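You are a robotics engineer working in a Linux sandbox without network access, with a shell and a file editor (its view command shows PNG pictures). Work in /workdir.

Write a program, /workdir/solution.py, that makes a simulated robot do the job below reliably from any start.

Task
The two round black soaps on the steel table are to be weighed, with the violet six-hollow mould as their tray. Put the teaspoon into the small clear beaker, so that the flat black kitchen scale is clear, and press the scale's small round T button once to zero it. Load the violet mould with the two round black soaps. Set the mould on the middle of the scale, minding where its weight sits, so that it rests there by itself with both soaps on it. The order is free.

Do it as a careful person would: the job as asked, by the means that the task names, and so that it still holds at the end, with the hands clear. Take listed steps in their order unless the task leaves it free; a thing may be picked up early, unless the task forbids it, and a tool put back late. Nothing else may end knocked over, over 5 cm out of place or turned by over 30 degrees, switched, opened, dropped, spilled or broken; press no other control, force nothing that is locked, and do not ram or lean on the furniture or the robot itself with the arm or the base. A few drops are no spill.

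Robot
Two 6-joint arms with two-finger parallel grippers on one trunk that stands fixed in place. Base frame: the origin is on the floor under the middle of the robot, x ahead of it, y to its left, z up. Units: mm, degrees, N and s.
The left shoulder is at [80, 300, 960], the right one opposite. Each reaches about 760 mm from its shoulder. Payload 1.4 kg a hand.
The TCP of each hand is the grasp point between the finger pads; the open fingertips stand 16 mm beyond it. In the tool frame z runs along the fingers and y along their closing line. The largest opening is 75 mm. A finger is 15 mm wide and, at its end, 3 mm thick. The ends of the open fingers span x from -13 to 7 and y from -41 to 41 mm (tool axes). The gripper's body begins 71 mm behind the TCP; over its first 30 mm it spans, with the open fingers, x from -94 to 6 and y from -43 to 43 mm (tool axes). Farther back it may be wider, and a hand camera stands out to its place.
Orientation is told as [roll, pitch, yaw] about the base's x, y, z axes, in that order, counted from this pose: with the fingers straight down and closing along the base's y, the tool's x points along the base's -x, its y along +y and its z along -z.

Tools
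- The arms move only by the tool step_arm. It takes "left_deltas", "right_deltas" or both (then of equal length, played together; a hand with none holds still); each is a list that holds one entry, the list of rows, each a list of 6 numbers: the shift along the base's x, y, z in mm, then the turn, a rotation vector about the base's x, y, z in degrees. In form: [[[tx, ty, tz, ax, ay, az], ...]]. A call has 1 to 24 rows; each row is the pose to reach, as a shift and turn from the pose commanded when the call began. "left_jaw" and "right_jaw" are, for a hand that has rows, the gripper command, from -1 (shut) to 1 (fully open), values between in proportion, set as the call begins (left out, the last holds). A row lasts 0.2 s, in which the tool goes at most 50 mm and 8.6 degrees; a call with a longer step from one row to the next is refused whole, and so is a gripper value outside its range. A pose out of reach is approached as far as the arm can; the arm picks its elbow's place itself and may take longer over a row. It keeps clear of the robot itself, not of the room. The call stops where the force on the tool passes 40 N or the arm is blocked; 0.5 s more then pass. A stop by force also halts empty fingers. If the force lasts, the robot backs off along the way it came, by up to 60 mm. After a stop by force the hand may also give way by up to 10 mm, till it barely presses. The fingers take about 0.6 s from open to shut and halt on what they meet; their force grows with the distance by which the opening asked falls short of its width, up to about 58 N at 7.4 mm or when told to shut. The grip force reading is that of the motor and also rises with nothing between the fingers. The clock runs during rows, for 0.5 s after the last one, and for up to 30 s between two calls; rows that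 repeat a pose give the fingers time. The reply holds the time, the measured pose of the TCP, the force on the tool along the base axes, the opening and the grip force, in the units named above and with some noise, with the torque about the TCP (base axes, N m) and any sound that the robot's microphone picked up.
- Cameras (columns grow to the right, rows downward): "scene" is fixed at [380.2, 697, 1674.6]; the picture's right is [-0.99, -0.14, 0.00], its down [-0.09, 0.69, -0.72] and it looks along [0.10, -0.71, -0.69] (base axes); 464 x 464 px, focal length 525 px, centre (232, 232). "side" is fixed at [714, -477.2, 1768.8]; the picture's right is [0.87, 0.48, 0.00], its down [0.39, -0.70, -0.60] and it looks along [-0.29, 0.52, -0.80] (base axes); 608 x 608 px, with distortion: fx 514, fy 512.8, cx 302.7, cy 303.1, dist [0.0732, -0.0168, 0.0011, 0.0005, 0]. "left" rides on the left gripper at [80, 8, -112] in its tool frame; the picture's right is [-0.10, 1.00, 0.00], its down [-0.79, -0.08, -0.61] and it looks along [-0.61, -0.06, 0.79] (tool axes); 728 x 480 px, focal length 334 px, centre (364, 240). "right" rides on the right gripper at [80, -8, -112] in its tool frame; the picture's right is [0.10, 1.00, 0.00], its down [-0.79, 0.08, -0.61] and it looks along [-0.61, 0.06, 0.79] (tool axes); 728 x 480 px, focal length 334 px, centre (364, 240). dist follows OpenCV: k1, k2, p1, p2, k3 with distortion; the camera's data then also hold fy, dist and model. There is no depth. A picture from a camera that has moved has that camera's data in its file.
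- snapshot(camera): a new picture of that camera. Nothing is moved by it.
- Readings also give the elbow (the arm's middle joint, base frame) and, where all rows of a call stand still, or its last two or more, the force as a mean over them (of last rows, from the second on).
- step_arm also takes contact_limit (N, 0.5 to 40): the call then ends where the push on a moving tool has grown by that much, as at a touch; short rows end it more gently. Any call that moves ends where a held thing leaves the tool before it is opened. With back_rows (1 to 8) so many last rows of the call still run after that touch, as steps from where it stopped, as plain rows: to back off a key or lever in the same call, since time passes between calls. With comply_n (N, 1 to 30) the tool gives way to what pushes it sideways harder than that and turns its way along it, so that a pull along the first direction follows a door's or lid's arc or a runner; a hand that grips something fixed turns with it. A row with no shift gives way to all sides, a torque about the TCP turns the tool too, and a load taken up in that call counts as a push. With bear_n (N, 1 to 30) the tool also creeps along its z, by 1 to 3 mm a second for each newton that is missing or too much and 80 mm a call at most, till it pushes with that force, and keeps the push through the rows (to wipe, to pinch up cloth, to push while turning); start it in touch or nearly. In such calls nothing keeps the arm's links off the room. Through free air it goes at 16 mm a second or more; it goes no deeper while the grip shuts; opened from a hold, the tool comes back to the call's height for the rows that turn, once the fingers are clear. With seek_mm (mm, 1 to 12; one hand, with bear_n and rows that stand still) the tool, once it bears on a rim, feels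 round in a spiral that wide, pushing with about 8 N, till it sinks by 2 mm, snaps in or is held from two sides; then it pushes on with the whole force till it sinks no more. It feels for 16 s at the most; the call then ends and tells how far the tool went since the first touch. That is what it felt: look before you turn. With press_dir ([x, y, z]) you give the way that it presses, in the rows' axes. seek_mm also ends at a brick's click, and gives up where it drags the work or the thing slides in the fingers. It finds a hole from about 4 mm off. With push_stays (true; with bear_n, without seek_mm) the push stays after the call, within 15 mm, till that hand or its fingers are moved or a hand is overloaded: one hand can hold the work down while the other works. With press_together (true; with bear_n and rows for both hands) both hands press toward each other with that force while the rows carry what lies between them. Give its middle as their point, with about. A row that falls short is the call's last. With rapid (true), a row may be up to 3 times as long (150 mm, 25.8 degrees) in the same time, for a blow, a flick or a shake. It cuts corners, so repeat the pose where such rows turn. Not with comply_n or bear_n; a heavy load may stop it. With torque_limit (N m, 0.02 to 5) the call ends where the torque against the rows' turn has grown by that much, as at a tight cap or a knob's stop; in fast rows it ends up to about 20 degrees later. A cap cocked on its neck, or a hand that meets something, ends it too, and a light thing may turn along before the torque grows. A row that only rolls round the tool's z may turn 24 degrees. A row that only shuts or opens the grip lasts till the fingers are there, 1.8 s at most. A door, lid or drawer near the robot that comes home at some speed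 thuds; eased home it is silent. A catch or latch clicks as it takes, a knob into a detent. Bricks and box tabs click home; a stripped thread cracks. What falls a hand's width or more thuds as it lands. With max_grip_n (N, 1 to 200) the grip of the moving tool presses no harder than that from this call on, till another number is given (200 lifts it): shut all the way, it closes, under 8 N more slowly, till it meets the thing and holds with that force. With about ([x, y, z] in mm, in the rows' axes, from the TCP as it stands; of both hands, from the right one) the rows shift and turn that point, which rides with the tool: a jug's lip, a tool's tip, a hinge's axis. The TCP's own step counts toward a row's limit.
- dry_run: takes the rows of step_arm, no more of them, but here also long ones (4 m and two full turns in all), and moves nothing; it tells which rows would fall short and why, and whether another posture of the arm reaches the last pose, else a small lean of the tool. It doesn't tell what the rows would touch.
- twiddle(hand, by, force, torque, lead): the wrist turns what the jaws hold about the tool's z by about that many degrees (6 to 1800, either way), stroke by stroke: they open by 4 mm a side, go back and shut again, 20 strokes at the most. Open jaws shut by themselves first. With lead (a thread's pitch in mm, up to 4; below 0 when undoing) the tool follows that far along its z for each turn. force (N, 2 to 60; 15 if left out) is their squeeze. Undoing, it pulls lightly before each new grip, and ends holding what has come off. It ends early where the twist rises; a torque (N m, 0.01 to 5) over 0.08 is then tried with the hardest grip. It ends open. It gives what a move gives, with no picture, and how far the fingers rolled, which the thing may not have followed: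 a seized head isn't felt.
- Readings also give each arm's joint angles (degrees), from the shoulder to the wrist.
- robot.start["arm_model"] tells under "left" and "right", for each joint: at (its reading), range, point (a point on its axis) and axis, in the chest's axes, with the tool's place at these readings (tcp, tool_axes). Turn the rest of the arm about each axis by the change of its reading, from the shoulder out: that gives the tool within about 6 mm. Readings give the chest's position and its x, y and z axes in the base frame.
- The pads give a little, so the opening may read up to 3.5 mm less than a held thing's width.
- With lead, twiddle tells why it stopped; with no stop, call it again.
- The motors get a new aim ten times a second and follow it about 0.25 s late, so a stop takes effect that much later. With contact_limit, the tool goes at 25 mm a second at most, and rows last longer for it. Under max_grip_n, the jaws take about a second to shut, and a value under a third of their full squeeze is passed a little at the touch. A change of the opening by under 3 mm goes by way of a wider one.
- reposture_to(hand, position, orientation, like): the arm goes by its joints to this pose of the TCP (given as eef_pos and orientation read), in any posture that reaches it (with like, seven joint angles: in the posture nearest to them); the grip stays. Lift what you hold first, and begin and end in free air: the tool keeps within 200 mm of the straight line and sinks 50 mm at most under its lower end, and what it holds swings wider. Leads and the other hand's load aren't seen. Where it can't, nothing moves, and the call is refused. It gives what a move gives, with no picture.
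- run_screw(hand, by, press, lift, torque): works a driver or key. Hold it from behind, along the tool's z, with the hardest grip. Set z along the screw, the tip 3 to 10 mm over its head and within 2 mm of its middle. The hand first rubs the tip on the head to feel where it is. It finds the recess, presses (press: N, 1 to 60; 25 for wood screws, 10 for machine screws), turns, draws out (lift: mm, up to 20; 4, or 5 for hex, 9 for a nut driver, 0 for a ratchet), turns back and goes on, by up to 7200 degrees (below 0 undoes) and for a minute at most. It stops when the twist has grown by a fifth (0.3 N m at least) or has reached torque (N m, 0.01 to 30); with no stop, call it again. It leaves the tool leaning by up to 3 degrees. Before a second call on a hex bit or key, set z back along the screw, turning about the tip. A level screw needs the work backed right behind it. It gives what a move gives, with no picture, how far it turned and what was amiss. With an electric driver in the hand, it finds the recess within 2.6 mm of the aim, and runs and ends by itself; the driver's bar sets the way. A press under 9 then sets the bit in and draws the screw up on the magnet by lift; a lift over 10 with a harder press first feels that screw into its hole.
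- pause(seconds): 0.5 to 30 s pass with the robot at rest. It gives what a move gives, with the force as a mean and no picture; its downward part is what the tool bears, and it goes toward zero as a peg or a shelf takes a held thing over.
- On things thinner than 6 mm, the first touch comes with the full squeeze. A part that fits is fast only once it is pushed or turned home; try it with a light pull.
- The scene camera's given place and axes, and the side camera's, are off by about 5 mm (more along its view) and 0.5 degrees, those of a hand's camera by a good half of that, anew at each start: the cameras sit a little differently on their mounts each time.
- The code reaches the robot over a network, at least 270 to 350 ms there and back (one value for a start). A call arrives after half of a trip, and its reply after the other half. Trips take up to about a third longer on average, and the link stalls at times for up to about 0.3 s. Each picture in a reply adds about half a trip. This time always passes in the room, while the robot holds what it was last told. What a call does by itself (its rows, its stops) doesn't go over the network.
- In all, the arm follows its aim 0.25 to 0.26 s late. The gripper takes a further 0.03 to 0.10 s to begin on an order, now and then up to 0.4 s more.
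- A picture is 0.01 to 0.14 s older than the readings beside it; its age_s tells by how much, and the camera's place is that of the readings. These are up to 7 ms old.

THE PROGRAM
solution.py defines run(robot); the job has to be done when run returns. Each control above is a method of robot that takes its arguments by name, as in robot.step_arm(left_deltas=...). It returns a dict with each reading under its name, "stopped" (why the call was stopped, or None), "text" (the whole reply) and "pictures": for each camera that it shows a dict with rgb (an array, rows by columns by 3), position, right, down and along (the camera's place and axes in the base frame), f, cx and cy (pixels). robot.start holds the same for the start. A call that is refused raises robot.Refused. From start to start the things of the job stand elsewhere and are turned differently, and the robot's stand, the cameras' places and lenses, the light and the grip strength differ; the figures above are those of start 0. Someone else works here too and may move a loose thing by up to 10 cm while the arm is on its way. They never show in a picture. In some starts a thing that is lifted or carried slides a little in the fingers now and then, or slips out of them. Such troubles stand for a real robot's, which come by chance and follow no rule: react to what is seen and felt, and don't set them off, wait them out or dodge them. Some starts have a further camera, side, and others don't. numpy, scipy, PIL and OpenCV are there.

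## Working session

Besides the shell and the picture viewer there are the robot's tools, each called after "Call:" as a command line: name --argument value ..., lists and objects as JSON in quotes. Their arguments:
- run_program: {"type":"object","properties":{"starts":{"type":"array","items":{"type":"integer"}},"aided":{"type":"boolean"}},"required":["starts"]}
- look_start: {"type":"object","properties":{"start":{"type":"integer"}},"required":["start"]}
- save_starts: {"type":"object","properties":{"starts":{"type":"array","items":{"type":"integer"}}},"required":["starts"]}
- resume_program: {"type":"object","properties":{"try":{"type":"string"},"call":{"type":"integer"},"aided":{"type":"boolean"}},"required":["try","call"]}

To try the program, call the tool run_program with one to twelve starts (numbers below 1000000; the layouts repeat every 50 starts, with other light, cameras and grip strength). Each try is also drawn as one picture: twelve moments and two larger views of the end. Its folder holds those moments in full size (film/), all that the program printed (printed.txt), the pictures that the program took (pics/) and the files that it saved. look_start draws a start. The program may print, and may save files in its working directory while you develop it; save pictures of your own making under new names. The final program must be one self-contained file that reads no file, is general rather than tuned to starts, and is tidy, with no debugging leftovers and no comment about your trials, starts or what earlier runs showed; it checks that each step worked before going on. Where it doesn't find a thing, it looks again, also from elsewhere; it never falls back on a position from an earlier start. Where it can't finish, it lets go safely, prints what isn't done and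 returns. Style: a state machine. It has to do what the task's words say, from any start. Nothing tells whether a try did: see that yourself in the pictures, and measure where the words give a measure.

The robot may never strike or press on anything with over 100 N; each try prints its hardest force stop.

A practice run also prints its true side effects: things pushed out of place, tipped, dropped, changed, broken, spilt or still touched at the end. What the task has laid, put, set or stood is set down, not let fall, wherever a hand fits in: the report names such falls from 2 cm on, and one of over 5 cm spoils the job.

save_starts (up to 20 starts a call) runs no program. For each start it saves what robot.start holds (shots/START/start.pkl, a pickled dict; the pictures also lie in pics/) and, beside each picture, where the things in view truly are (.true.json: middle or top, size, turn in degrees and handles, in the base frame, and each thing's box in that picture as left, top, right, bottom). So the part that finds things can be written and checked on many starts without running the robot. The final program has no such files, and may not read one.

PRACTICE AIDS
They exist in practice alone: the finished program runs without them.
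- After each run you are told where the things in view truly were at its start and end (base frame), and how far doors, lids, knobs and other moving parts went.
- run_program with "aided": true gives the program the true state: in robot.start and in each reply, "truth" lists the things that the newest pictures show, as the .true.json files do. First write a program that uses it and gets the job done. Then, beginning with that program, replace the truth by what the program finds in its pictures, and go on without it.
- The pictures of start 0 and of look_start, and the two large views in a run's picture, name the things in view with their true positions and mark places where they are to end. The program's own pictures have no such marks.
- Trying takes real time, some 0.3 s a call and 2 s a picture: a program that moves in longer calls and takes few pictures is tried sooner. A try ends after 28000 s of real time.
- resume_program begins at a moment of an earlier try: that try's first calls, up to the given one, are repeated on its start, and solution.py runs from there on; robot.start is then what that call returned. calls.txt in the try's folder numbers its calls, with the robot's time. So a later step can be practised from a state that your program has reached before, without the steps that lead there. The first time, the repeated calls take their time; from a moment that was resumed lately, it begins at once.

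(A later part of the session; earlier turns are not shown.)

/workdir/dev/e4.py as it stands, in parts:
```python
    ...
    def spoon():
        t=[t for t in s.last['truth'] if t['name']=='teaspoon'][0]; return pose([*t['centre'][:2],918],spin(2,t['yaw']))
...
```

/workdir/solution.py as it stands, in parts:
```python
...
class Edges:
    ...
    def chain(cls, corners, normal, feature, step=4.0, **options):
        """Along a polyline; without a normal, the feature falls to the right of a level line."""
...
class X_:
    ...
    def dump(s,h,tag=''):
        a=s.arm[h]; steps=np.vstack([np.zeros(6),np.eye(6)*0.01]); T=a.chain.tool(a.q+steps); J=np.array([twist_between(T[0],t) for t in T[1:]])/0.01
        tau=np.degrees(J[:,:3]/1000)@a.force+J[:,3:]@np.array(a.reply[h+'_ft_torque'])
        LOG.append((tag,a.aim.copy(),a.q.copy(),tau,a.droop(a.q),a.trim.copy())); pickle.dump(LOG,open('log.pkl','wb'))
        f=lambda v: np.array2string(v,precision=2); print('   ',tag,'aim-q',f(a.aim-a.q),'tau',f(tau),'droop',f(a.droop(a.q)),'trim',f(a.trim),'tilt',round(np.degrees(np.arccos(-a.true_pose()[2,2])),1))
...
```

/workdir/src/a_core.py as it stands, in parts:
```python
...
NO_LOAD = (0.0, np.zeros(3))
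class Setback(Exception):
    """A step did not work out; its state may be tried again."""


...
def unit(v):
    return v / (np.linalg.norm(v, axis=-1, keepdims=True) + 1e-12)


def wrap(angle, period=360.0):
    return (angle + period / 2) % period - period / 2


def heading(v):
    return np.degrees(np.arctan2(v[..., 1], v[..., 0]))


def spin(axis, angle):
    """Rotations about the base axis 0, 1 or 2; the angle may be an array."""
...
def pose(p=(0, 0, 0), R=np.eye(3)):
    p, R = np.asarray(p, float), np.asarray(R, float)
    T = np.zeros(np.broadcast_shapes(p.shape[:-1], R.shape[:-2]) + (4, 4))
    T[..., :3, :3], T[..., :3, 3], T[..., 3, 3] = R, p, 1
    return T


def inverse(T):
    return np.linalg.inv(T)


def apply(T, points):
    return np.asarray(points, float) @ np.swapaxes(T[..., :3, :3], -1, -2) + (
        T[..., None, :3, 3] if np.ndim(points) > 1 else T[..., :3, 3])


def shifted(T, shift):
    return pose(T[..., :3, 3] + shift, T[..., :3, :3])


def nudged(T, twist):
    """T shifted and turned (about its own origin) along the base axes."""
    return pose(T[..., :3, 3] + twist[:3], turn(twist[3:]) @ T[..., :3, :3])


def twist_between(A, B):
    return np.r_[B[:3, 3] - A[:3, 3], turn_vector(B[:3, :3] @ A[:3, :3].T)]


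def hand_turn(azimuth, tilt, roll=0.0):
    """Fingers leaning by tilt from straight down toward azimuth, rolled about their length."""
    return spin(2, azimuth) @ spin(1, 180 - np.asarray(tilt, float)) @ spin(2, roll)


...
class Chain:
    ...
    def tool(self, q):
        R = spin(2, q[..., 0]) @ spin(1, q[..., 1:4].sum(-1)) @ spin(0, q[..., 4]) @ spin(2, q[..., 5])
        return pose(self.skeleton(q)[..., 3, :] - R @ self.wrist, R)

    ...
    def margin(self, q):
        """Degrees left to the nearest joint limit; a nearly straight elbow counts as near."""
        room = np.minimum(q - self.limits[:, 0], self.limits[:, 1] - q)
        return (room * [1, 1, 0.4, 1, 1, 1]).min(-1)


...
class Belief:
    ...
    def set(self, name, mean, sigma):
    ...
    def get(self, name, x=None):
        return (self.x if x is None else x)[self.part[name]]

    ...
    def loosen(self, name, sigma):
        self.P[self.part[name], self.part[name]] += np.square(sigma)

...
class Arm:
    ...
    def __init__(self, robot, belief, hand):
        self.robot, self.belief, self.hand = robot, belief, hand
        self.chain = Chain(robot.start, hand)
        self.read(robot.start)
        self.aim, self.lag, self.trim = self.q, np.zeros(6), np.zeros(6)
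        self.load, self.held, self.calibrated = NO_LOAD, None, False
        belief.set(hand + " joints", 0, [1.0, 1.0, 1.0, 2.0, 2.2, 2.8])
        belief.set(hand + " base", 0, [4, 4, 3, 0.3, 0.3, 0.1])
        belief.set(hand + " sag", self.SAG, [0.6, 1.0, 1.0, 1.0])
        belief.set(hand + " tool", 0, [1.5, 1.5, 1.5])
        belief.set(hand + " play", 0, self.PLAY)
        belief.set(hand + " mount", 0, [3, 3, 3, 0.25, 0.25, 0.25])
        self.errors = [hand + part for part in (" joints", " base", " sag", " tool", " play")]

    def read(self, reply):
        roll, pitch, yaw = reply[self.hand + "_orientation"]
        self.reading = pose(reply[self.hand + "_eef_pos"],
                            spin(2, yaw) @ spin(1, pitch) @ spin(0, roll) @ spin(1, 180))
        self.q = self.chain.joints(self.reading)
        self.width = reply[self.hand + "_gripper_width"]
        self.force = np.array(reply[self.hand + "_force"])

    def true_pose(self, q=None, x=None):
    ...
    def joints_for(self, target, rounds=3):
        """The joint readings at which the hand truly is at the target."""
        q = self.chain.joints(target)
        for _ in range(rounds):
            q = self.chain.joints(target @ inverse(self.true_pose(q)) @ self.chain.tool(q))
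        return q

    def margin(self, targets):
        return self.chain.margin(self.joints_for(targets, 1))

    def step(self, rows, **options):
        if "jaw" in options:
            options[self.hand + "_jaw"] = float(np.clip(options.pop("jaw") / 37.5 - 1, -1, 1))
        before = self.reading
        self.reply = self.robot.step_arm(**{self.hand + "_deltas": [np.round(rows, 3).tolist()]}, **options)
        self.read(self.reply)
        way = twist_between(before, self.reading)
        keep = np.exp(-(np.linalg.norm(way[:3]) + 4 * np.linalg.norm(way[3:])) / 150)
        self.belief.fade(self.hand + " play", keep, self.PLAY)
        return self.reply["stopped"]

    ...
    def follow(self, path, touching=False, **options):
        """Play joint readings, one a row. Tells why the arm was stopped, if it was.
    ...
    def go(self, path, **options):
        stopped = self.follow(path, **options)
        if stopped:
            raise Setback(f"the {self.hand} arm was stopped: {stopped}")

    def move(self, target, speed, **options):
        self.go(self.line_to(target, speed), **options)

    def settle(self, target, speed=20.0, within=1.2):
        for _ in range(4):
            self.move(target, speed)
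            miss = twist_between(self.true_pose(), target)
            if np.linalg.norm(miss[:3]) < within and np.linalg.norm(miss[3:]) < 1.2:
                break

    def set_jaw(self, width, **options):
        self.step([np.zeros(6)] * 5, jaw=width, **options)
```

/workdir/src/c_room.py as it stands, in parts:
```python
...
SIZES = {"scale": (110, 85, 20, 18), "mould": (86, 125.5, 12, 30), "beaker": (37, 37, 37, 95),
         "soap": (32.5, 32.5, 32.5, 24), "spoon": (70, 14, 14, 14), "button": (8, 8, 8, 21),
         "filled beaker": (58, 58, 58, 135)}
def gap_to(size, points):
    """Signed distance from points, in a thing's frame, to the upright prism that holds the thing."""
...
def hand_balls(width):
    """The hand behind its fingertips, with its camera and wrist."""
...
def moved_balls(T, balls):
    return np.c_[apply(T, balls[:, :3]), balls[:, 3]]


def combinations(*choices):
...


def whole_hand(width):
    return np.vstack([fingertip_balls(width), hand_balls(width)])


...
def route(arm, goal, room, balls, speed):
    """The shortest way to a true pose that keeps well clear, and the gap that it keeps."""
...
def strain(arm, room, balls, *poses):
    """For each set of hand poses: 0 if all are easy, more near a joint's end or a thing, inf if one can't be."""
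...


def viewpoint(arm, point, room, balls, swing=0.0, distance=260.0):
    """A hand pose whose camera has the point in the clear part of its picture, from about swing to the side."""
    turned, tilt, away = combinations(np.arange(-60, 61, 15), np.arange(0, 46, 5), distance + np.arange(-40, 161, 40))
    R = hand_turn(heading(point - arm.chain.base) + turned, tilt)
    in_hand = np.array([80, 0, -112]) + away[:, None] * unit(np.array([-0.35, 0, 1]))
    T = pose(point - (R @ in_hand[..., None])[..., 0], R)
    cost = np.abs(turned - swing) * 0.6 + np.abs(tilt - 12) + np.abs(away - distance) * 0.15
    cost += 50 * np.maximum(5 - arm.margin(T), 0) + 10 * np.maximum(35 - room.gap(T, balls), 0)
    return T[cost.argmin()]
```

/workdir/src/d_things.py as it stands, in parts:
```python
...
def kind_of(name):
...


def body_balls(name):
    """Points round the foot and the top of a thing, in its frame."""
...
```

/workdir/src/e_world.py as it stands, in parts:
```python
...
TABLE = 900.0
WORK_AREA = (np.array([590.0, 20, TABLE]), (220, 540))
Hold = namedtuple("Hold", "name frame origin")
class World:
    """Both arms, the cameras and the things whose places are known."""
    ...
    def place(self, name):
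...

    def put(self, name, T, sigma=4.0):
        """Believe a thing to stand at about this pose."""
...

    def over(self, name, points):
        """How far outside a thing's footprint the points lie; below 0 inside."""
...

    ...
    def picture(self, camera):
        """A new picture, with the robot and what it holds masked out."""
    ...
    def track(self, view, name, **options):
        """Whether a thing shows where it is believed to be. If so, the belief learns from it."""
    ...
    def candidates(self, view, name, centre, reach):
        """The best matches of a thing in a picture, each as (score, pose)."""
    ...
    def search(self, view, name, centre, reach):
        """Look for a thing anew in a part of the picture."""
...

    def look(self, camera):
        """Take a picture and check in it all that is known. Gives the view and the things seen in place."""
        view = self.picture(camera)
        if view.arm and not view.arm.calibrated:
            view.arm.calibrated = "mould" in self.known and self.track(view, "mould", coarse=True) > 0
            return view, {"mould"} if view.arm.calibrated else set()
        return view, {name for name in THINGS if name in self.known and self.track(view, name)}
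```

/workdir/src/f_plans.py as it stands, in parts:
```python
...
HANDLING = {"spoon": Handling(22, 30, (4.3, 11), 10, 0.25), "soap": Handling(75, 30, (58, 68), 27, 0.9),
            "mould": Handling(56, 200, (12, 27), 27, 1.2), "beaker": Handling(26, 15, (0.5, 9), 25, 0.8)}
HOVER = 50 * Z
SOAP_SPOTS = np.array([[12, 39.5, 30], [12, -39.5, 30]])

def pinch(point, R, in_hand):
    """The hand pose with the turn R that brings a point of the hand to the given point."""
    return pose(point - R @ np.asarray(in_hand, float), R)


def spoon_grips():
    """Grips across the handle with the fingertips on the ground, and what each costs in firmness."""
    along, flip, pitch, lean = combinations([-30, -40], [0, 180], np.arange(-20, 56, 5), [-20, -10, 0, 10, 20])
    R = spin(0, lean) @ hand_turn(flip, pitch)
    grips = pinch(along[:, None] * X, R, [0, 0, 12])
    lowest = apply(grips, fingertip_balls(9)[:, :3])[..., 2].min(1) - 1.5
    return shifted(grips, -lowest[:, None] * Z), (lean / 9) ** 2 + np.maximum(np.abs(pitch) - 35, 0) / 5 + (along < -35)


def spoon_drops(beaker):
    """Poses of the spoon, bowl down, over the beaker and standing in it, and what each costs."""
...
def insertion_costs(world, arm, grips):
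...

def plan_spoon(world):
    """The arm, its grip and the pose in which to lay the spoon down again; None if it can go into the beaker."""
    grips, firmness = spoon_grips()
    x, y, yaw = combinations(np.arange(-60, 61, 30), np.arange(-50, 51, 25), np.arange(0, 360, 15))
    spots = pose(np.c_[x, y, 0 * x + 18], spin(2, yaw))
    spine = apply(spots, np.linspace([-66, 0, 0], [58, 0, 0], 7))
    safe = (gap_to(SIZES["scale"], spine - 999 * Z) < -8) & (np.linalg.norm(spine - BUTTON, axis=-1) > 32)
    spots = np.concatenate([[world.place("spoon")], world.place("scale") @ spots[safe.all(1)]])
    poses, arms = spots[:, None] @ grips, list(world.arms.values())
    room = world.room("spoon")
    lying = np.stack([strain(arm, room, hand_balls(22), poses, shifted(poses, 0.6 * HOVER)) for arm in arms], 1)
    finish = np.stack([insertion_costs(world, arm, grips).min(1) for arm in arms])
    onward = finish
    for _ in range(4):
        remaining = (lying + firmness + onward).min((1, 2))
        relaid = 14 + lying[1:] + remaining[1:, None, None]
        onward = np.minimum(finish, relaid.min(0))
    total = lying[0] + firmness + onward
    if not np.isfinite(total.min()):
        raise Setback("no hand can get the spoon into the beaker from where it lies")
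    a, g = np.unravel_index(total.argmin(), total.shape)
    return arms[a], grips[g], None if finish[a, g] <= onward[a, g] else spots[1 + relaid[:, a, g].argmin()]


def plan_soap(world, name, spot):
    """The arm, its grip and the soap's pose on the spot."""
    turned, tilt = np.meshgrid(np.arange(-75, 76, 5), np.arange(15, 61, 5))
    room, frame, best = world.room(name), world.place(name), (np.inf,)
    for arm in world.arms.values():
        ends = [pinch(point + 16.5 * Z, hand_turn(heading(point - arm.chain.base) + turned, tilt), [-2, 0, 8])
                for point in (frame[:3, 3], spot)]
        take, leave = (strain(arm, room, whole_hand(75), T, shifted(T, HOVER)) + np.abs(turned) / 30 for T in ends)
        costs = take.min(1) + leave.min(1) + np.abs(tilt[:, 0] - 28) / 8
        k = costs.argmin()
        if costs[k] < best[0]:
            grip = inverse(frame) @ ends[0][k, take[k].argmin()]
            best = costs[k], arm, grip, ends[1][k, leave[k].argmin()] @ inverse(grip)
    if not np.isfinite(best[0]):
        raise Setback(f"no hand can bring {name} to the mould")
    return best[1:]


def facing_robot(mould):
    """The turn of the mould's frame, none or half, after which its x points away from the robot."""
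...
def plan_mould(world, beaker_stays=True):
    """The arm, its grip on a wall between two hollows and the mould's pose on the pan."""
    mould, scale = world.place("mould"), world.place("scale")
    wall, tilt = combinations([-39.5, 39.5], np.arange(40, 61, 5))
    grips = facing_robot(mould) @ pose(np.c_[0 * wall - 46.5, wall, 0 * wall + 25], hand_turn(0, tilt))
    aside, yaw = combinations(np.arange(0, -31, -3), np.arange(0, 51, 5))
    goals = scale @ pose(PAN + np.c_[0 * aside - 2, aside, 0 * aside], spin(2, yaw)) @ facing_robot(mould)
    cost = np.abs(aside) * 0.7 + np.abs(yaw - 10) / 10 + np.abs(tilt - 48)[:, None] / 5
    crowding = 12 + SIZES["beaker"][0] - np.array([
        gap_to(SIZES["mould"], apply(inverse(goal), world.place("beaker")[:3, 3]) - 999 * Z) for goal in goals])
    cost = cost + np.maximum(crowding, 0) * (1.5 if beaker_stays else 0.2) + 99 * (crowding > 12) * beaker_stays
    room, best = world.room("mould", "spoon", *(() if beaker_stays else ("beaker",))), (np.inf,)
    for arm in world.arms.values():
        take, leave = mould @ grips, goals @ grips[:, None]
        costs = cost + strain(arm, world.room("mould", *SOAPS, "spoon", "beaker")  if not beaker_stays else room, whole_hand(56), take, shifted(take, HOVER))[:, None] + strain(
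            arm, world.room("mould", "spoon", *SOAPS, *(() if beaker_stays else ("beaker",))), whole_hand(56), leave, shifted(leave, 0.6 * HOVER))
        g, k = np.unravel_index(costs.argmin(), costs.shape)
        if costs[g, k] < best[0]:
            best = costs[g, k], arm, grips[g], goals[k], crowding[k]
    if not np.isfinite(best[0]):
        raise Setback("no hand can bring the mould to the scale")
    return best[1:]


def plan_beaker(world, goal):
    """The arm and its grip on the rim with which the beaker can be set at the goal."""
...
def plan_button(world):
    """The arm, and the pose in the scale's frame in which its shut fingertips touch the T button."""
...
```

```bash
cd /workdir; python3 - <<'E'
s=open('src/f_plans.py').read()
a=s.index('def plan_spoon'); b=s.index('def plan_soap')
s=s[:a]+'''def plan_spoon(world):
    """The arm, how it takes the spoon, how it then holds it, and where it lays it down again.

    The last is None if that hold gets it into the beaker. Fingers that close askew turn the spoon."""
    grips, firmness = spoon_grips()
    skew = np.array([0, -15, 15, -30, 30])
    turned = pose(-35 * X) @ pose(R=spin(2, skew)) @ pose(35 * X)
    x, y, yaw = combinations(np.arange(-60, 61, 30), np.arange(-50, 51, 25), np.arange(0, 360, 15))
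    spots = pose(np.c_[x, y, 0 * x + 18], spin(2, yaw))
    spine = apply(spots, np.linspace([-66, 0, 0], [58, 0, 0], 7))
    safe = (gap_to(SIZES["scale"], spine - 999 * Z) < -8) & (np.linalg.norm(spine - BUTTON, axis=-1) > 32)
    spots = world.place("scale") @ spots[safe.all(1)]
    arms, room = list(world.arms.values()), world.room("spoon")

    def lying(places):
        poses = places[:, None] @ grips
        return np.stack([strain(arm, room, hand_balls(24), poses, shifted(poses, HOVER / 2)) for arm in arms], 1)

    onward = finish = np.stack([insertion_costs(world, arm, grips).min(1) for arm in arms])
    on_spots = lying(spots)
    for _ in range(3):
        relaid = 14 + on_spots + (on_spots + firmness + onward).min((1, 2))[:, None, None]
        onward = np.minimum(finish, relaid.min(0))
    total = lying(world.place("spoon") @ turned) + firmness + onward + (skew[:, None, None] / 5) ** 2
    if not np.isfinite(total.min()):
        raise Setback("no hand can get the spoon into the beaker from where it lies")
    k, a, g = np.unravel_index(total.argmin(), total.shape)
    spot = None if finish[a, g] <= onward[a, g] else spots[relaid[:, a, g].argmin()]
    return arms[a], turned[k] @ grips[g], grips[g], spot


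'''+s[b:]
a=s.index('    room, best = world.room("mould", "spoon"'); b=s.index('        g, k = np.unravel_index(costs.argmin()')
s=s[:a]+'''    room, best = world.room("mould", "spoon", *SOAPS, *([] if beaker_stays else ["beaker"])), (np.inf,)
    take, leave, balls = mould @ grips, goals @ grips[:, None], whole_hand(56)
    for arm in world.arms.values():
        costs = cost + strain(arm, room, balls, take, shifted(take, HOVER))[:, None]
        costs += strain(arm, room, balls, leave, shifted(leave, HOVER / 2))
'''+s[b:]
open('src/f_plans.py','w').write(s)

s=open('src/c_room.py').read()
a=s.index('def viewpoint')
s=s[:a]+'''def viewpoint(arm, point, room, balls, swing=0.0, distance=260.0, busy=None):
    """A hand pose whose camera has the point in the clear part of its picture, from about swing to the side.

    busy are balls on the other hand: the pose keeps away from them and looks past them."""
    turned, tilt, away = combinations(np.arange(-60, 61, 15), np.arange(0, 46, 5), distance + np.arange(-40, 281, 40))
    R = hand_turn(heading(point - arm.chain.base) + turned, tilt)
    T = pinch(point, R, [80, 0, -112] + away[:, None] * unit(np.array([-0.35, 0, 1])))
    cost = np.abs(turned - swing) * 0.6 + np.abs(tilt - 12) + np.abs(away - distance) * 0.15
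    cost += 50 * np.maximum(5 - arm.margin(T), 0) + 10 * np.maximum(35 - room.gap(T, balls), 0)
    if busy is not None:
        sight = np.linspace(apply(T, [80, 0, -112]), point, 12, axis=1)[:, :-2]
        for points, wanted in ((apply(T, balls[:, :3]), 110), (sight, 30)):
            gaps = np.linalg.norm(points[:, :, None] - busy[:, :3], axis=-1) - busy[:, 3]
            cost += 3 * np.maximum(wanted - gaps.min((1, 2)), 0)
    return T[cost.argmin()]
'''
open('src/c_room.py','w').write(s)
s=open('src/f_plans.py').read()
a=s.index('def pinch'); b=s.index('def spoon_grips')
s=s[:a]+s[b:]
open('src/f_plans.py','w').write(s)
s=open('src/a_core.py').read()
s=s.replace('''def hand_turn(''','''def pinch(point, R, inner):
    """The pose with the turn R that brings one of its own points to the given point."""
    return pose(point - (R @ np.asarray(inner, float)[..., None])[..., 0], R)


def hand_turn(''')
s=s.replace('''    """A step did not work out; its state may be tried again."""
''','''    """A step did not work out. Names the things whose places are in doubt since."""

    def __init__(self, why, *doubted):
        super().__init__(why)
        self.doubted = doubted
''')
s=s.replace("self.load, self.held, self.calibrated = NO_LOAD, None, False","self.load, self.held, self.calibrated, self.parked = NO_LOAD, None, False, False")
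s=s.replace('''        before = self.reading
        self.reply''','''        before, self.parked = self.reading, False
        self.reply''')
open('src/a_core.py','w').write(s)
E
cat > src/g_job.py <<'E'


# ---------------------------------------------------------------- moving, looking, taking and setting down

class Worker:
    """The skills that the job is made of."""

    def __init__(self, robot):
        self.world = World(robot)
        self.arms = list(self.world.arms.values())

    def other(self, arm):
        return self.arms[1 - self.arms.index(arm)]

    def balls(self, arm, width=0.0):
        balls = whole_hand(max(arm.width, width))
        return np.vstack([balls, moved_balls(arm.held.frame, body_balls(arm.held.name))]) if arm.held else balls

    def travel(self, arm, goal, **jaw):
        path, gap = route(arm, goal, self.world.room(), self.balls(arm, *jaw.values()), 25 if arm.held else 38)
        arm.go(path, **jaw)
        self.check_hold(arm)

    def park(self, arm):
        if not arm.parked:
            side = np.sign(arm.chain.base[1])
            self.travel(arm, pose([290, 340 * side, TABLE + 160], hand_turn(10 * side, 12)), jaw=75)
            arm.parked = True

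    def turn_to(self, arm, point, swing=0.0, distance=260.0, busy=None):
        self.travel(arm, viewpoint(arm, point, self.world.room(), whole_hand(75), swing, distance, busy), jaw=75)

    def calibrate(self, arm):
        """Learn from a picture of the mould where this hand truly is."""
        world = self.world
        for swing in (0, 25, -25):
            self.park(self.other(arm))
            mould = world.place("mould")[:3, 3]
            self.turn_to(arm, mould + [0, 0.2 * (arm.chain.base[1] - mould[1]), 20], swing, 300)
            view = world.picture(arm.hand)
            if world.spot("mould") and world.track(view, "mould", coarse=True):
                return
        raise Setback(f"the {arm.hand} hand does not see the mould")

    def lookouts(self, name):
        """Where to look for a thing: where it was, where the fixed cameras suggest, then all over the table."""
        world, places = self.world, []
        if name in world.belief.part or name == "spoon":
            last = world.place(name if name in world.belief.part else "scale")[:3, 3]
            yield from ((last, 0), (last, -25 * np.sign(last[1])))
        for camera in world.fixed:
            places += world.candidates(world.picture(camera), name, *WORK_AREA)[:1]
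        yield from ((T[:3, 3], 0) for _, T in sorted(places, key=lambda match: -match[0]))
        yield from ((np.array([x, y, TABLE]), 0) for y in (380, 220, 60, -100, -260, -420) for x in (480, 640))

    def find(self, name):
        """Look at a thing from close by."""
        world = self.world
        for point, swing in self.lookouts(name):
            arm = min(self.arms, key=lambda arm: np.linalg.norm(point - arm.chain.base))
            self.park(self.other(arm))
            self.turn_to(arm, point + SIZES[kind_of(name)][3] / 2 * Z, swing, 290)
            view, seen = world.look(arm.hand)
            if name in seen or world.search(view, name, point, (170, 170)):
                return view
        raise Setback(f"the {name} is not to be seen")

    def refresh(self, *names):
        """Make sure that these things are still where they were."""
        seen = set().union(*(self.world.look(camera)[1] for camera in self.world.fixed))
        for name in names:
            if name not in seen:
                self.find(name)

    def confirm(self, arm, name):
        if name not in self.world.look(arm.hand)[1]:
            raise Setback(f"the {name} is not where it was", name)

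    def check_hold(self, arm):
        if arm.held:
            name = arm.held.name
            narrowest, widest = HANDLING[kind_of(name)].widths
            if not narrowest <= arm.width <= widest:
                raise Setback(f"the {name} is not held well ({arm.width:.1f} mm)", name)

    def take(self, arm, name, grip, hold=None):
        """Come over a thing, make sure of its place, go down and shut the fingers."""
        world, how = self.world, HANDLING[kind_of(name)]
        self.travel(arm, shifted(world.place(name) @ grip, HOVER), jaw=how.opening)
        self.confirm(arm, name)
        arm.settle(shifted(world.place(name) @ grip, how.near * Z), within=2.5)
        self.confirm(arm, name)
        goal = world.place(name) @ grip
        arm.settle(shifted(goal, how.near * Z))
        if name == "spoon":
            arm.move(shifted(goal, -3 * Z), 5, touching=True)
        else:
            arm.move(goal, 8)
            arm.move(goal, 8, touching=True)
        miss = twist_between(arm.true_pose(), goal)
        if abs(miss[2]) > 6:
            raise Setback(f"the fingers do not get down round the {name}", name)
        arm.set_jaw(0, max_grip_n=how.squeeze)
        hold = grip if hold is None else hold
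        hold = nudged(hold, np.r_[0, 0, -miss[2] * (name != "spoon"), 0, 0, 0])
        arm.held = Hold(name, inverse(hold), goal @ inverse(hold))
        world.known.discard(name)
        self.check_hold(arm)
        arm.load = (how.weight, arm.held.frame[:3, 3])

    def carry(self, arm, goal, clearance):
        """Bring the held thing over the goal, level and no higher than it has to be."""
        begin, end, room = arm.true_pose(), goal @ inverse(arm.held.frame), self.world.room()
        begin = pose(begin[:3, 3], (arm.held.origin @ inverse(arm.held.frame))[:3, :3])
        way = twist_between(begin, end) * [1, 1, 0, 1, 1, 1]
        line = np.array([nudged(begin, way * share) for share in np.linspace(0, 1, 25)])
        for lift in max(end[2, 3] - begin[2, 3], 0) + np.arange(1, 140, 4):
            if room.gap(shifted(line, (lift + 2) * Z), self.balls(arm)).min() > 0:
                break
        for T, speed in ((line[0], 8), (line[-1], 14)):
            arm.move(shifted(T, (lift + clearance) * Z), speed)
            self.check_hold(arm)

    def set_down(self, arm, goal):
        """Lower the held thing till it stands at the goal, let go and lift the hand off."""
        name, target = arm.held.name, goal @ inverse(arm.held.frame)
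        arm.settle(shifted(target, 10 * Z), 8, within=1.5)
        self.check_hold(arm)
        arm.move(shifted(target, -1 * Z), 4, touching=True)
        arm.load = NO_LOAD
        arm.move(shifted(target, -2 * Z), 4, touching=True)
        self.let_go(arm, HANDLING[kind_of(name)].opening)
        self.world.put(name, goal)
        arm.move(shifted(target, HOVER), 15)

    def let_go(self, arm, opening):
        arm.held, arm.load = None, NO_LOAD
        arm.set_jaw(opening)


# ---------------------------------------------------------------- the job

class Job(Worker):
    """The state machine. A state does one step, checks it and gives the next state."""

    def __init__(self, robot):
        super().__init__(robot)
        self.surveyed = self.zeroed = False
        self.shifts, self.setback = 0, None

    def rise(self):
        for arm in self.arms:
            arm.move(pose(arm.reading[:3, 3] * [1, 1, 0] + (TABLE + 125) * Z, hand_turn(0, 12)), 30)
        return self.survey

    def survey(self):
        world = self.world
        for arm in self.arms:
            self.park(arm)
        if not world.spot("mould"):
            self.find("mould")
        for arm, names in zip(self.arms[::-1], (SOAPS, ("scale", "beaker", "spoon"))):
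            self.calibrate(arm)
            for name in names:
                self.find(name)
        self.surveyed = True
        return self.choose

    def loose_soaps(self):
        world = self.world
        return [name for name in SOAPS if world.over("mould", world.place(name)[:3, 3]) > -25]

    def off_middle(self):
        world = self.world
        return np.linalg.norm(apply(inverse(world.place("scale")), world.place("mould")[:3, 3])[:2] - PAN[:2])

    def choose(self):
        if not self.surveyed:
            return self.survey
        if not self.world.spoon_in_beaker:
            return self.make_room
        if not self.zeroed:
            return self.zero_scale
        if self.loose_soaps():
            return self.load_soap
        return self.set_mould if self.off_middle() > 12 else self.inspect

    def make_room(self):
        """A beaker that stands where the mould will overhang the scale is set a little aside."""
        world = self.world
        goal, crowding = plan_mould(world, beaker_stays=False)[2:]
        if crowding < 8 or self.shifts:
            return self.clear_scale
        goal = shifted(world.place("beaker"), world.place("scale")[:3, 1] * min(crowding + 4, 38))
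        arm, grip = plan_beaker(world, goal)
        self.park(self.other(arm))
        self.take(arm, "beaker", grip)
        self.shifts += 1
        self.carry(arm, goal, 10)
        self.set_down(arm, goal)
        self.find("beaker")
        return self.clear_scale

    def clear_scale(self):
        """Take the spoon, and either turn it on the scale for a better grip or bring it to the beaker."""
        world = self.world
        arm, grip, hold, spot = plan_spoon(world)
        self.park(self.other(arm))
        self.take(arm, "spoon", grip, hold)
        arm.move(shifted(arm.true_pose(), 25 * Z), 10)
        self.check_hold(arm)
        if spot is None:
            return self.insert_spoon
        self.travel(arm, shifted(spot @ hold, 25 * Z))
        world.look(arm.hand)
        self.set_down(arm, spot)
        return self.clear_scale

    def insert_spoon(self):
        world = self.world
        arm = next(arm for arm in self.arms if arm.held)
        watcher, hold = self.other(arm), inverse(arm.held.frame)
        costs = insertion_costs(world, arm, hold[None])[0]
        if not np.isfinite(costs.min()):
            raise Setback("the beaker is out of reach with this grip")
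        k = costs.argmin()

        def poses():
            return [T[k] @ hold for T in spoon_drops(world.place("beaker")[:3, 3])[:2]]

        self.travel(arm, poses()[0])
        busy = np.vstack([moved_balls(T, hand_balls(26)) for T in poses()])
        self.turn_to(watcher, world.place("beaker")[:3, 3] + 70 * Z, 0, 300, busy)
        view, seen = world.look(watcher.hand)
        if "beaker" not in seen:
            if not world.search(view, "beaker", world.place("beaker")[:3, 3], (130, 130)):
                raise Setback("the beaker is not where it was", "beaker")
            self.park(watcher)
            return self.insert_spoon
        above, inside = poses()
        arm.settle(above, 10, within=2.0)
        self.check_hold(arm)
        world.look(arm.hand)
        arm.move(inside, 12)
        arm.move(inside, 12, touching=True)
        self.check_hold(arm)
        world.look(watcher.hand)
        self.let_go(arm, 32)
        world.spoon_in_beaker = True
        arm.move(shifted(inside, 25 * Z - 55 * inside[:3, 2]), 12)
        self.park(arm)
        world.look(watcher.hand)
        self.find("beaker")
        return self.choose

    def zero_scale(self):
        world = self.world
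        self.refresh("scale", "beaker")
        arm, touch = plan_button(world)
        self.park(self.other(arm))
        self.travel(arm, shifted(world.place("scale") @ touch, HOVER), jaw=40)
        self.confirm(arm, "scale")
        arm.settle(shifted(world.place("scale") @ touch, 20 * Z), within=2.5)
        self.confirm(arm, "scale")
        arm.set_jaw(0, max_grip_n=15)
        touch = world.place("scale") @ touch
        for depth in (11, 18):
            arm.settle(shifted(touch, 8 * Z))
            stroke = [8 - (8 + depth) * share for share in (0.3, 0.65, 1, 1, 1, 0.5, 0, -0.6)]
            arm.follow(arm.joints_for(shifted(touch, np.array(stroke)[:, None] * Z)), touching=True)
            self.zeroed = "click" in arm.reply["text"]
            if self.zeroed:
                break
        arm.move(shifted(touch, HOVER), 20)
        world.belief.loosen("scale", [2, 2, 0, 1])
        if not self.zeroed:
            raise Setback("the T button did not click", "scale")
        return self.choose

    def load_soap(self):
        world = self.world
        self.refresh("mould", *SOAPS)
        loose = self.loose_soaps()
        if not loose:
            return self.choose
        name = max(loose, key=lambda name: world.place(name)[0, 3])
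        spots = apply(facing_robot(world.place("mould")), SOAP_SPOTS)
        others = np.array([world.place(other)[:3, 3] for other in SOAPS])
        if len(loose) == 1:
            others = others[[other != name for other in SOAPS]]
        spot = max(spots, key=lambda spot: np.linalg.norm(apply(world.place("mould"), spot) - others, axis=1).min())
        arm, grip, goal = plan_soap(world, name, apply(world.place("mould"), spot))
        on_mould = inverse(world.place("mould")) @ goal
        self.park(self.other(arm))
        self.take(arm, name, grip)
        self.carry(arm, goal, 13)
        self.confirm(arm, "mould")
        self.set_down(arm, world.place("mould") @ on_mould)
        world.belief.loosen("mould", [1.5, 1.5, 0, 1])
        self.confirm(arm, name)
        return self.choose

    def set_mould(self):
        world = self.world
        self.refresh(*THINGS[:-1])
        if self.loose_soaps():
            return self.choose
        arm, grip, goal, _ = plan_mould(world)
        on_scale = inverse(world.place("scale")) @ goal
        self.park(self.other(arm))
        self.take(arm, "mould", grip)
        riders = {name: inverse(arm.held.origin) @ world.place(name) for name in SOAPS}
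        world.known -= set(SOAPS)
        weights = [HANDLING["mould"].weight] + [HANDLING["soap"].weight] * 2
        middle = np.average([10 * Z] + [T[:3, 3] + 12 * Z for T in riders.values()], 0, weights)
        arm.load = (sum(weights), apply(arm.held.frame, middle))
        self.carry(arm, goal, 20)
        self.refresh()
        goal = world.place("scale") @ on_scale
        self.set_down(arm, goal)
        for name, T in riders.items():
            world.put(name, goal @ T)
        return self.inspect

    def inspect(self):
        world = self.world
        world.belief.loosen("scale", [2, 2, 0, 1])
        for name in ("mould", "scale", *SOAPS, "beaker"):
            self.find(name)
        for arm in self.arms:
            self.park(arm)
        step = self.choose()
        return None if step == self.inspect else step

    def recover(self):
        """Put back what is held, draw the hands back and look again at what is in doubt."""
        doubted = list(getattr(self.setback, "doubted", ()))
        for arm in self.arms:
            if arm.held:
                name, origin = arm.held.name, arm.held.origin
                doubted.append(name)
                if arm.width > 1.2:
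                    self.travel(arm, shifted(origin @ inverse(arm.held.frame), 15 * Z))
                    self.set_down(arm, origin)
                else:
                    self.let_go(arm, 30)
                    self.world.put(name, origin)
            if arm.true_pose()[2, 3] < TABLE + 90:
                arm.move(shifted(arm.true_pose(), HOVER), 15)
        for name in dict.fromkeys(doubted):
            self.find(name)
        return self.choose

    def run(self):
        state, tries = self.rise, Counter()
        while state and tries[state.__name__] < 8:
            tries[state.__name__] += state != self.choose
            try:
                state = state()
            except (Setback, self.world.robot.Refused) as setback:
                print(f"{state.__name__}: {setback}")
                state, self.setback = self.recover, setback
        print("done" if state is None else "not done")


def run(robot):
    Job(robot).run()
E
python3 - <<'E'
s=open('/workdir/src/e_world.py').read()
a=s.index('    def look(self')
s=s[:a]+'''    def spot(self, name):
        """Whether a fixed camera shows a thing, where it was or elsewhere."""
        views = [self.picture(camera) for camera in self.fixed]
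        if name in self.known and any([self.track(view, name) for view in views]):
            return True
        return any(self.search(view, name, *WORK_AREA) for view in views)

    def look(self, camera):
        """Take a picture and check in it all that is known. Gives the view and the things seen in place."""
        view = self.picture(camera)
        return view, {name for name in THINGS if name in self.known and self.track(view, name)}
'''
open('/workdir/src/e_world.py','w').write(s)
s=open('/workdir/src/a_core.py').read()
s=s.replace("self.load, self.held, self.calibrated, self.parked = NO_LOAD, None, False, False","self.load, self.held, self.parked = NO_LOAD, None, False")
open('/workdir/src/a_core.py','w').write(s)
E
cat > dev/debug.py <<'E'


# ===== development harness
import pickle, traceback, time as _time
np.set_printoptions(precision=1,suppress=True,linewidth=200)
_L=open('log.txt','w'); _S={'n':0,'t':0,'truth':{},'call':0}
def _log(*a): print(f"{_S['t']:6.1f} c{_S['call']}",*a,file=_L,flush=True)
_TN={'spoon':'teaspoon'}
def _truth(name,near):
    c=[t for t in _S['truth'].get(_TN.get(name,kind_of(name)),[]) if 'centre' in t]
    return min(c,key=lambda t:np.linalg.norm(np.array(t['centre'])-near)) if c else None
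class _R:
    def __init__(s,r): s.r=r; s.start=r.start; s.Refused=r.Refused
    def snapshot(s,camera):
        r=s.r.snapshot(camera=camera); _S['n']+=1; _S['call']+=1; _S['truth']={}
        for t in r.get('truth',[]): _S['truth'].setdefault(t['name'].split()[-1],[]).append(t)
        return r
    def step_arm(s,**k):
        r=s.r.step_arm(**k); _S['t']=r['t']; _S['call']+=1
        x=[l for l in r['text'].split('\n') if any(w in l for w in('heard','reach','short'))]
        if x or r['stopped']: _log('   !!',r['stopped'],x)
        return r
def _wrap(cls,name,after=None,before=None):
    f=getattr(cls,name)
    def g(s,*a,**k):
        if before: before(s,*a,**k)
        r=f(s,*a,**k)
        if after: after(s,r,*a,**k)
        return r
    g.__name__=name; setattr(cls,name,g)
for _n in [n for n,f in vars(Job).items() if callable(f) and n not in('__init__','run','choose','loose_soaps','off_middle','undone')]:
    _wrap(Job,_n,before=lambda s,*a,_n=_n,**k:_log('=====',_n,getattr(s,'setback','') if _n=='recover' else ''))
for _n in ('find','take','carry','set_down','calibrate'):
    _wrap(Worker,_n,before=lambda s,*a,_n=_n,**k:_log(' --',_n,*[x.hand if isinstance(x,Arm) else x for x in a if isinstance(x,(str,Arm))]))
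def _moved(s,r,path,**k):
    T=s.true_pose(); m=twist_between(s.chain.tool(path[-1]),s.reading)
    _log(f'   {s.hand[0]} {len(path)}r',T[:3,3].round(),f'tilt {np.degrees(np.arccos(-T[2,2])):.0f} miss',m[:3],f'{np.linalg.norm(m[3:]):.1f} w {s.width} F {np.linalg.norm(s.force):.0f} mg {s.chain.margin(path).min():.0f}','T' if k.get('touching') else '')
_wrap(Arm,'follow',_moved)
_wrap(Arm,'set_jaw',lambda s,r,w,**k:_log(f'   {s.hand[0]} jaw {w} -> {s.width}'))
def _pic(w,v,camera):
    v.n=_S['n']; _log(f'  pic {v.n} {camera}')
    for a in w.arms.values():
        if a.held:
            T=a.true_pose()@a.held.frame; c=apply(T,[0,0,SIZES[kind_of(a.held.name)][3]/2]); t=_truth(a.held.name,c)
            if t: _log('      held',a.held.name,'true-believed',np.array(t['centre'])-c,'yaw',t.get('yaw'),round(heading(T[:3,0])),'tilt',t.get('tilt'),round(np.degrees(np.arccos(T[2,2]))))
    pickle.dump(dict(camera=camera,cam=v.camera(),rgb=cv2.imencode('.jpg',v.rgb.astype(np.uint8),[1,95])[1],free=cv2.imencode('.png',v.free)[1],focal=v.focal,centre=v.centre,distortion=v.distortion,truth=_S['truth'],
        places={n:w.place(n) for n in THINGS if n in w.belief.part},known=set(w.known),arms={h:(a.true_pose(),a.width,a.held and tuple(a.held)) for h,a in w.arms.items()}),open(f'v{v.n:03d}.pkl','wb'))
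_wrap(World,'picture',_pic)
def _tr(w,r,v,name,**k):
    if not hasattr(v,'last'): return
    o,c,found,seen,miss=v.last; del v.last
    if seen.sum()<12: return
    P=w.place(name); t=_truth(name,P[:3,3]); e=''
    if t: e=f"err {P[:2,3]-t['centre'][:2]}"+(f" {wrap(heading(P[:3,0])-t['yaw'],360 if name=='spoon' else 90):.0f}" if name in('spoon','mould','scale') else '')
    _log(f"      {'ok ' if r else 'NO '}{name} {found.sum()}/{seen.sum()}={found.sum()/seen.sum():.2f} s{v.surprise:.0f} {e}")
_wrap(World,'track',_tr)
_wrap(World,'candidates',lambda w,r,v,name,*a:_log('      cand',name,[(round(float(s),2),T[:3,3].round().tolist()) for s,T in r[:3]]))
def run(robot):
    try: Job(_R(robot)).run()
    except Exception: _log(traceback.format_exc()); print(traceback.format_exc()[-700:])
    _log('end')
E
cat > dev/mk.sh <<'E'
#!/bin/bash
cd /workdir; cat src/[a-g]_*.py $@ > solution.py; python3 -m pyflakes solution.py 2>/dev/null; python3 -c "import solution"
E
dev/mk.sh dev/debug.py
```

```text
(no output)
```

Call:
run_program --starts '[0]' --aided true

```text
start 0: the program ran to its end; ended at 584 s after 296 calls; force stops 0; side effects: none; picture: runs/013_start0/film.png
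truly, at the start (base frame, mm): teaspoon middle [582.0, 136.0, 925.0], turned 50.0 degrees; lab beaker middle [575.0, 327.0, 947.0], turned -67.0 degrees; kitchen scale tare button middle [484.0, 95.0, 919.0], slid to -0.0 (shut 0.0, open 2.0); round charcoal soap middle [480.0, -280.0, 912.0], turned -90.0 degrees; left violet soap mould middle [520.0, -80.0, 915.0], turned 0.0 degrees; round charcoal soap middle [600.0, -280.0, 912.0], turned -90.0 degrees; kitchen scale pan top [588.0, 150.0, 918.0], turned -90.0 degrees; kitchen scale middle [570.0, 150.0, 909.0], turned -90.0 degrees
truly, at the end (base frame, mm): teaspoon middle [575.0, 318.0, 965.0], turned 69.0 degrees; lab beaker middle [577.0, 329.0, 947.0], turned -65.0 degrees; kitchen scale tare button middle [484.0, 95.0, 919.0], slid to -0.0 (shut 0.0, open 2.0); round charcoal soap middle [480.0, -280.0, 912.0], turned -90.0 degrees; left violet soap mould middle [520.0, -80.0, 915.0], turned 0.0 degrees; round charcoal soap middle [600.0, -280.0, 912.0], turned -90.0 degrees; kitchen scale pan top [588.0, 150.0, 918.0], turned -90.0 degrees; cordless stick blender middle [875.0, -335.0, 1085.0], turned -90.0 degrees; kitchen scale middle [570.0, 150.0, 909.0], turned -90.0 degrees; saucepan of soap batter middle [885.0, -264.0, 963.0], turned -90.0 degrees
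truly, parts that move: kitchen scale tare button slides from 0 (shut) to 2 (open) mm: -0 at the start, -0 to -0 on the way, -0 at the end
survey: the scale is not to be seen
insert_spoon: the left arm was stopped: stopped in row 22 (left hand): the held thing left the tool; the commanded pose is now the measured one
recover: the spoon is not to be seen
clear_scale: the spoon is not where it was
recover: the spoon is not to be seen
clear_scale: the spoon is not where it was
recover: the spoon is not to be seen
clear_scale: the spoon is not where it was
recover: the spoon is not to be seen
not done
```

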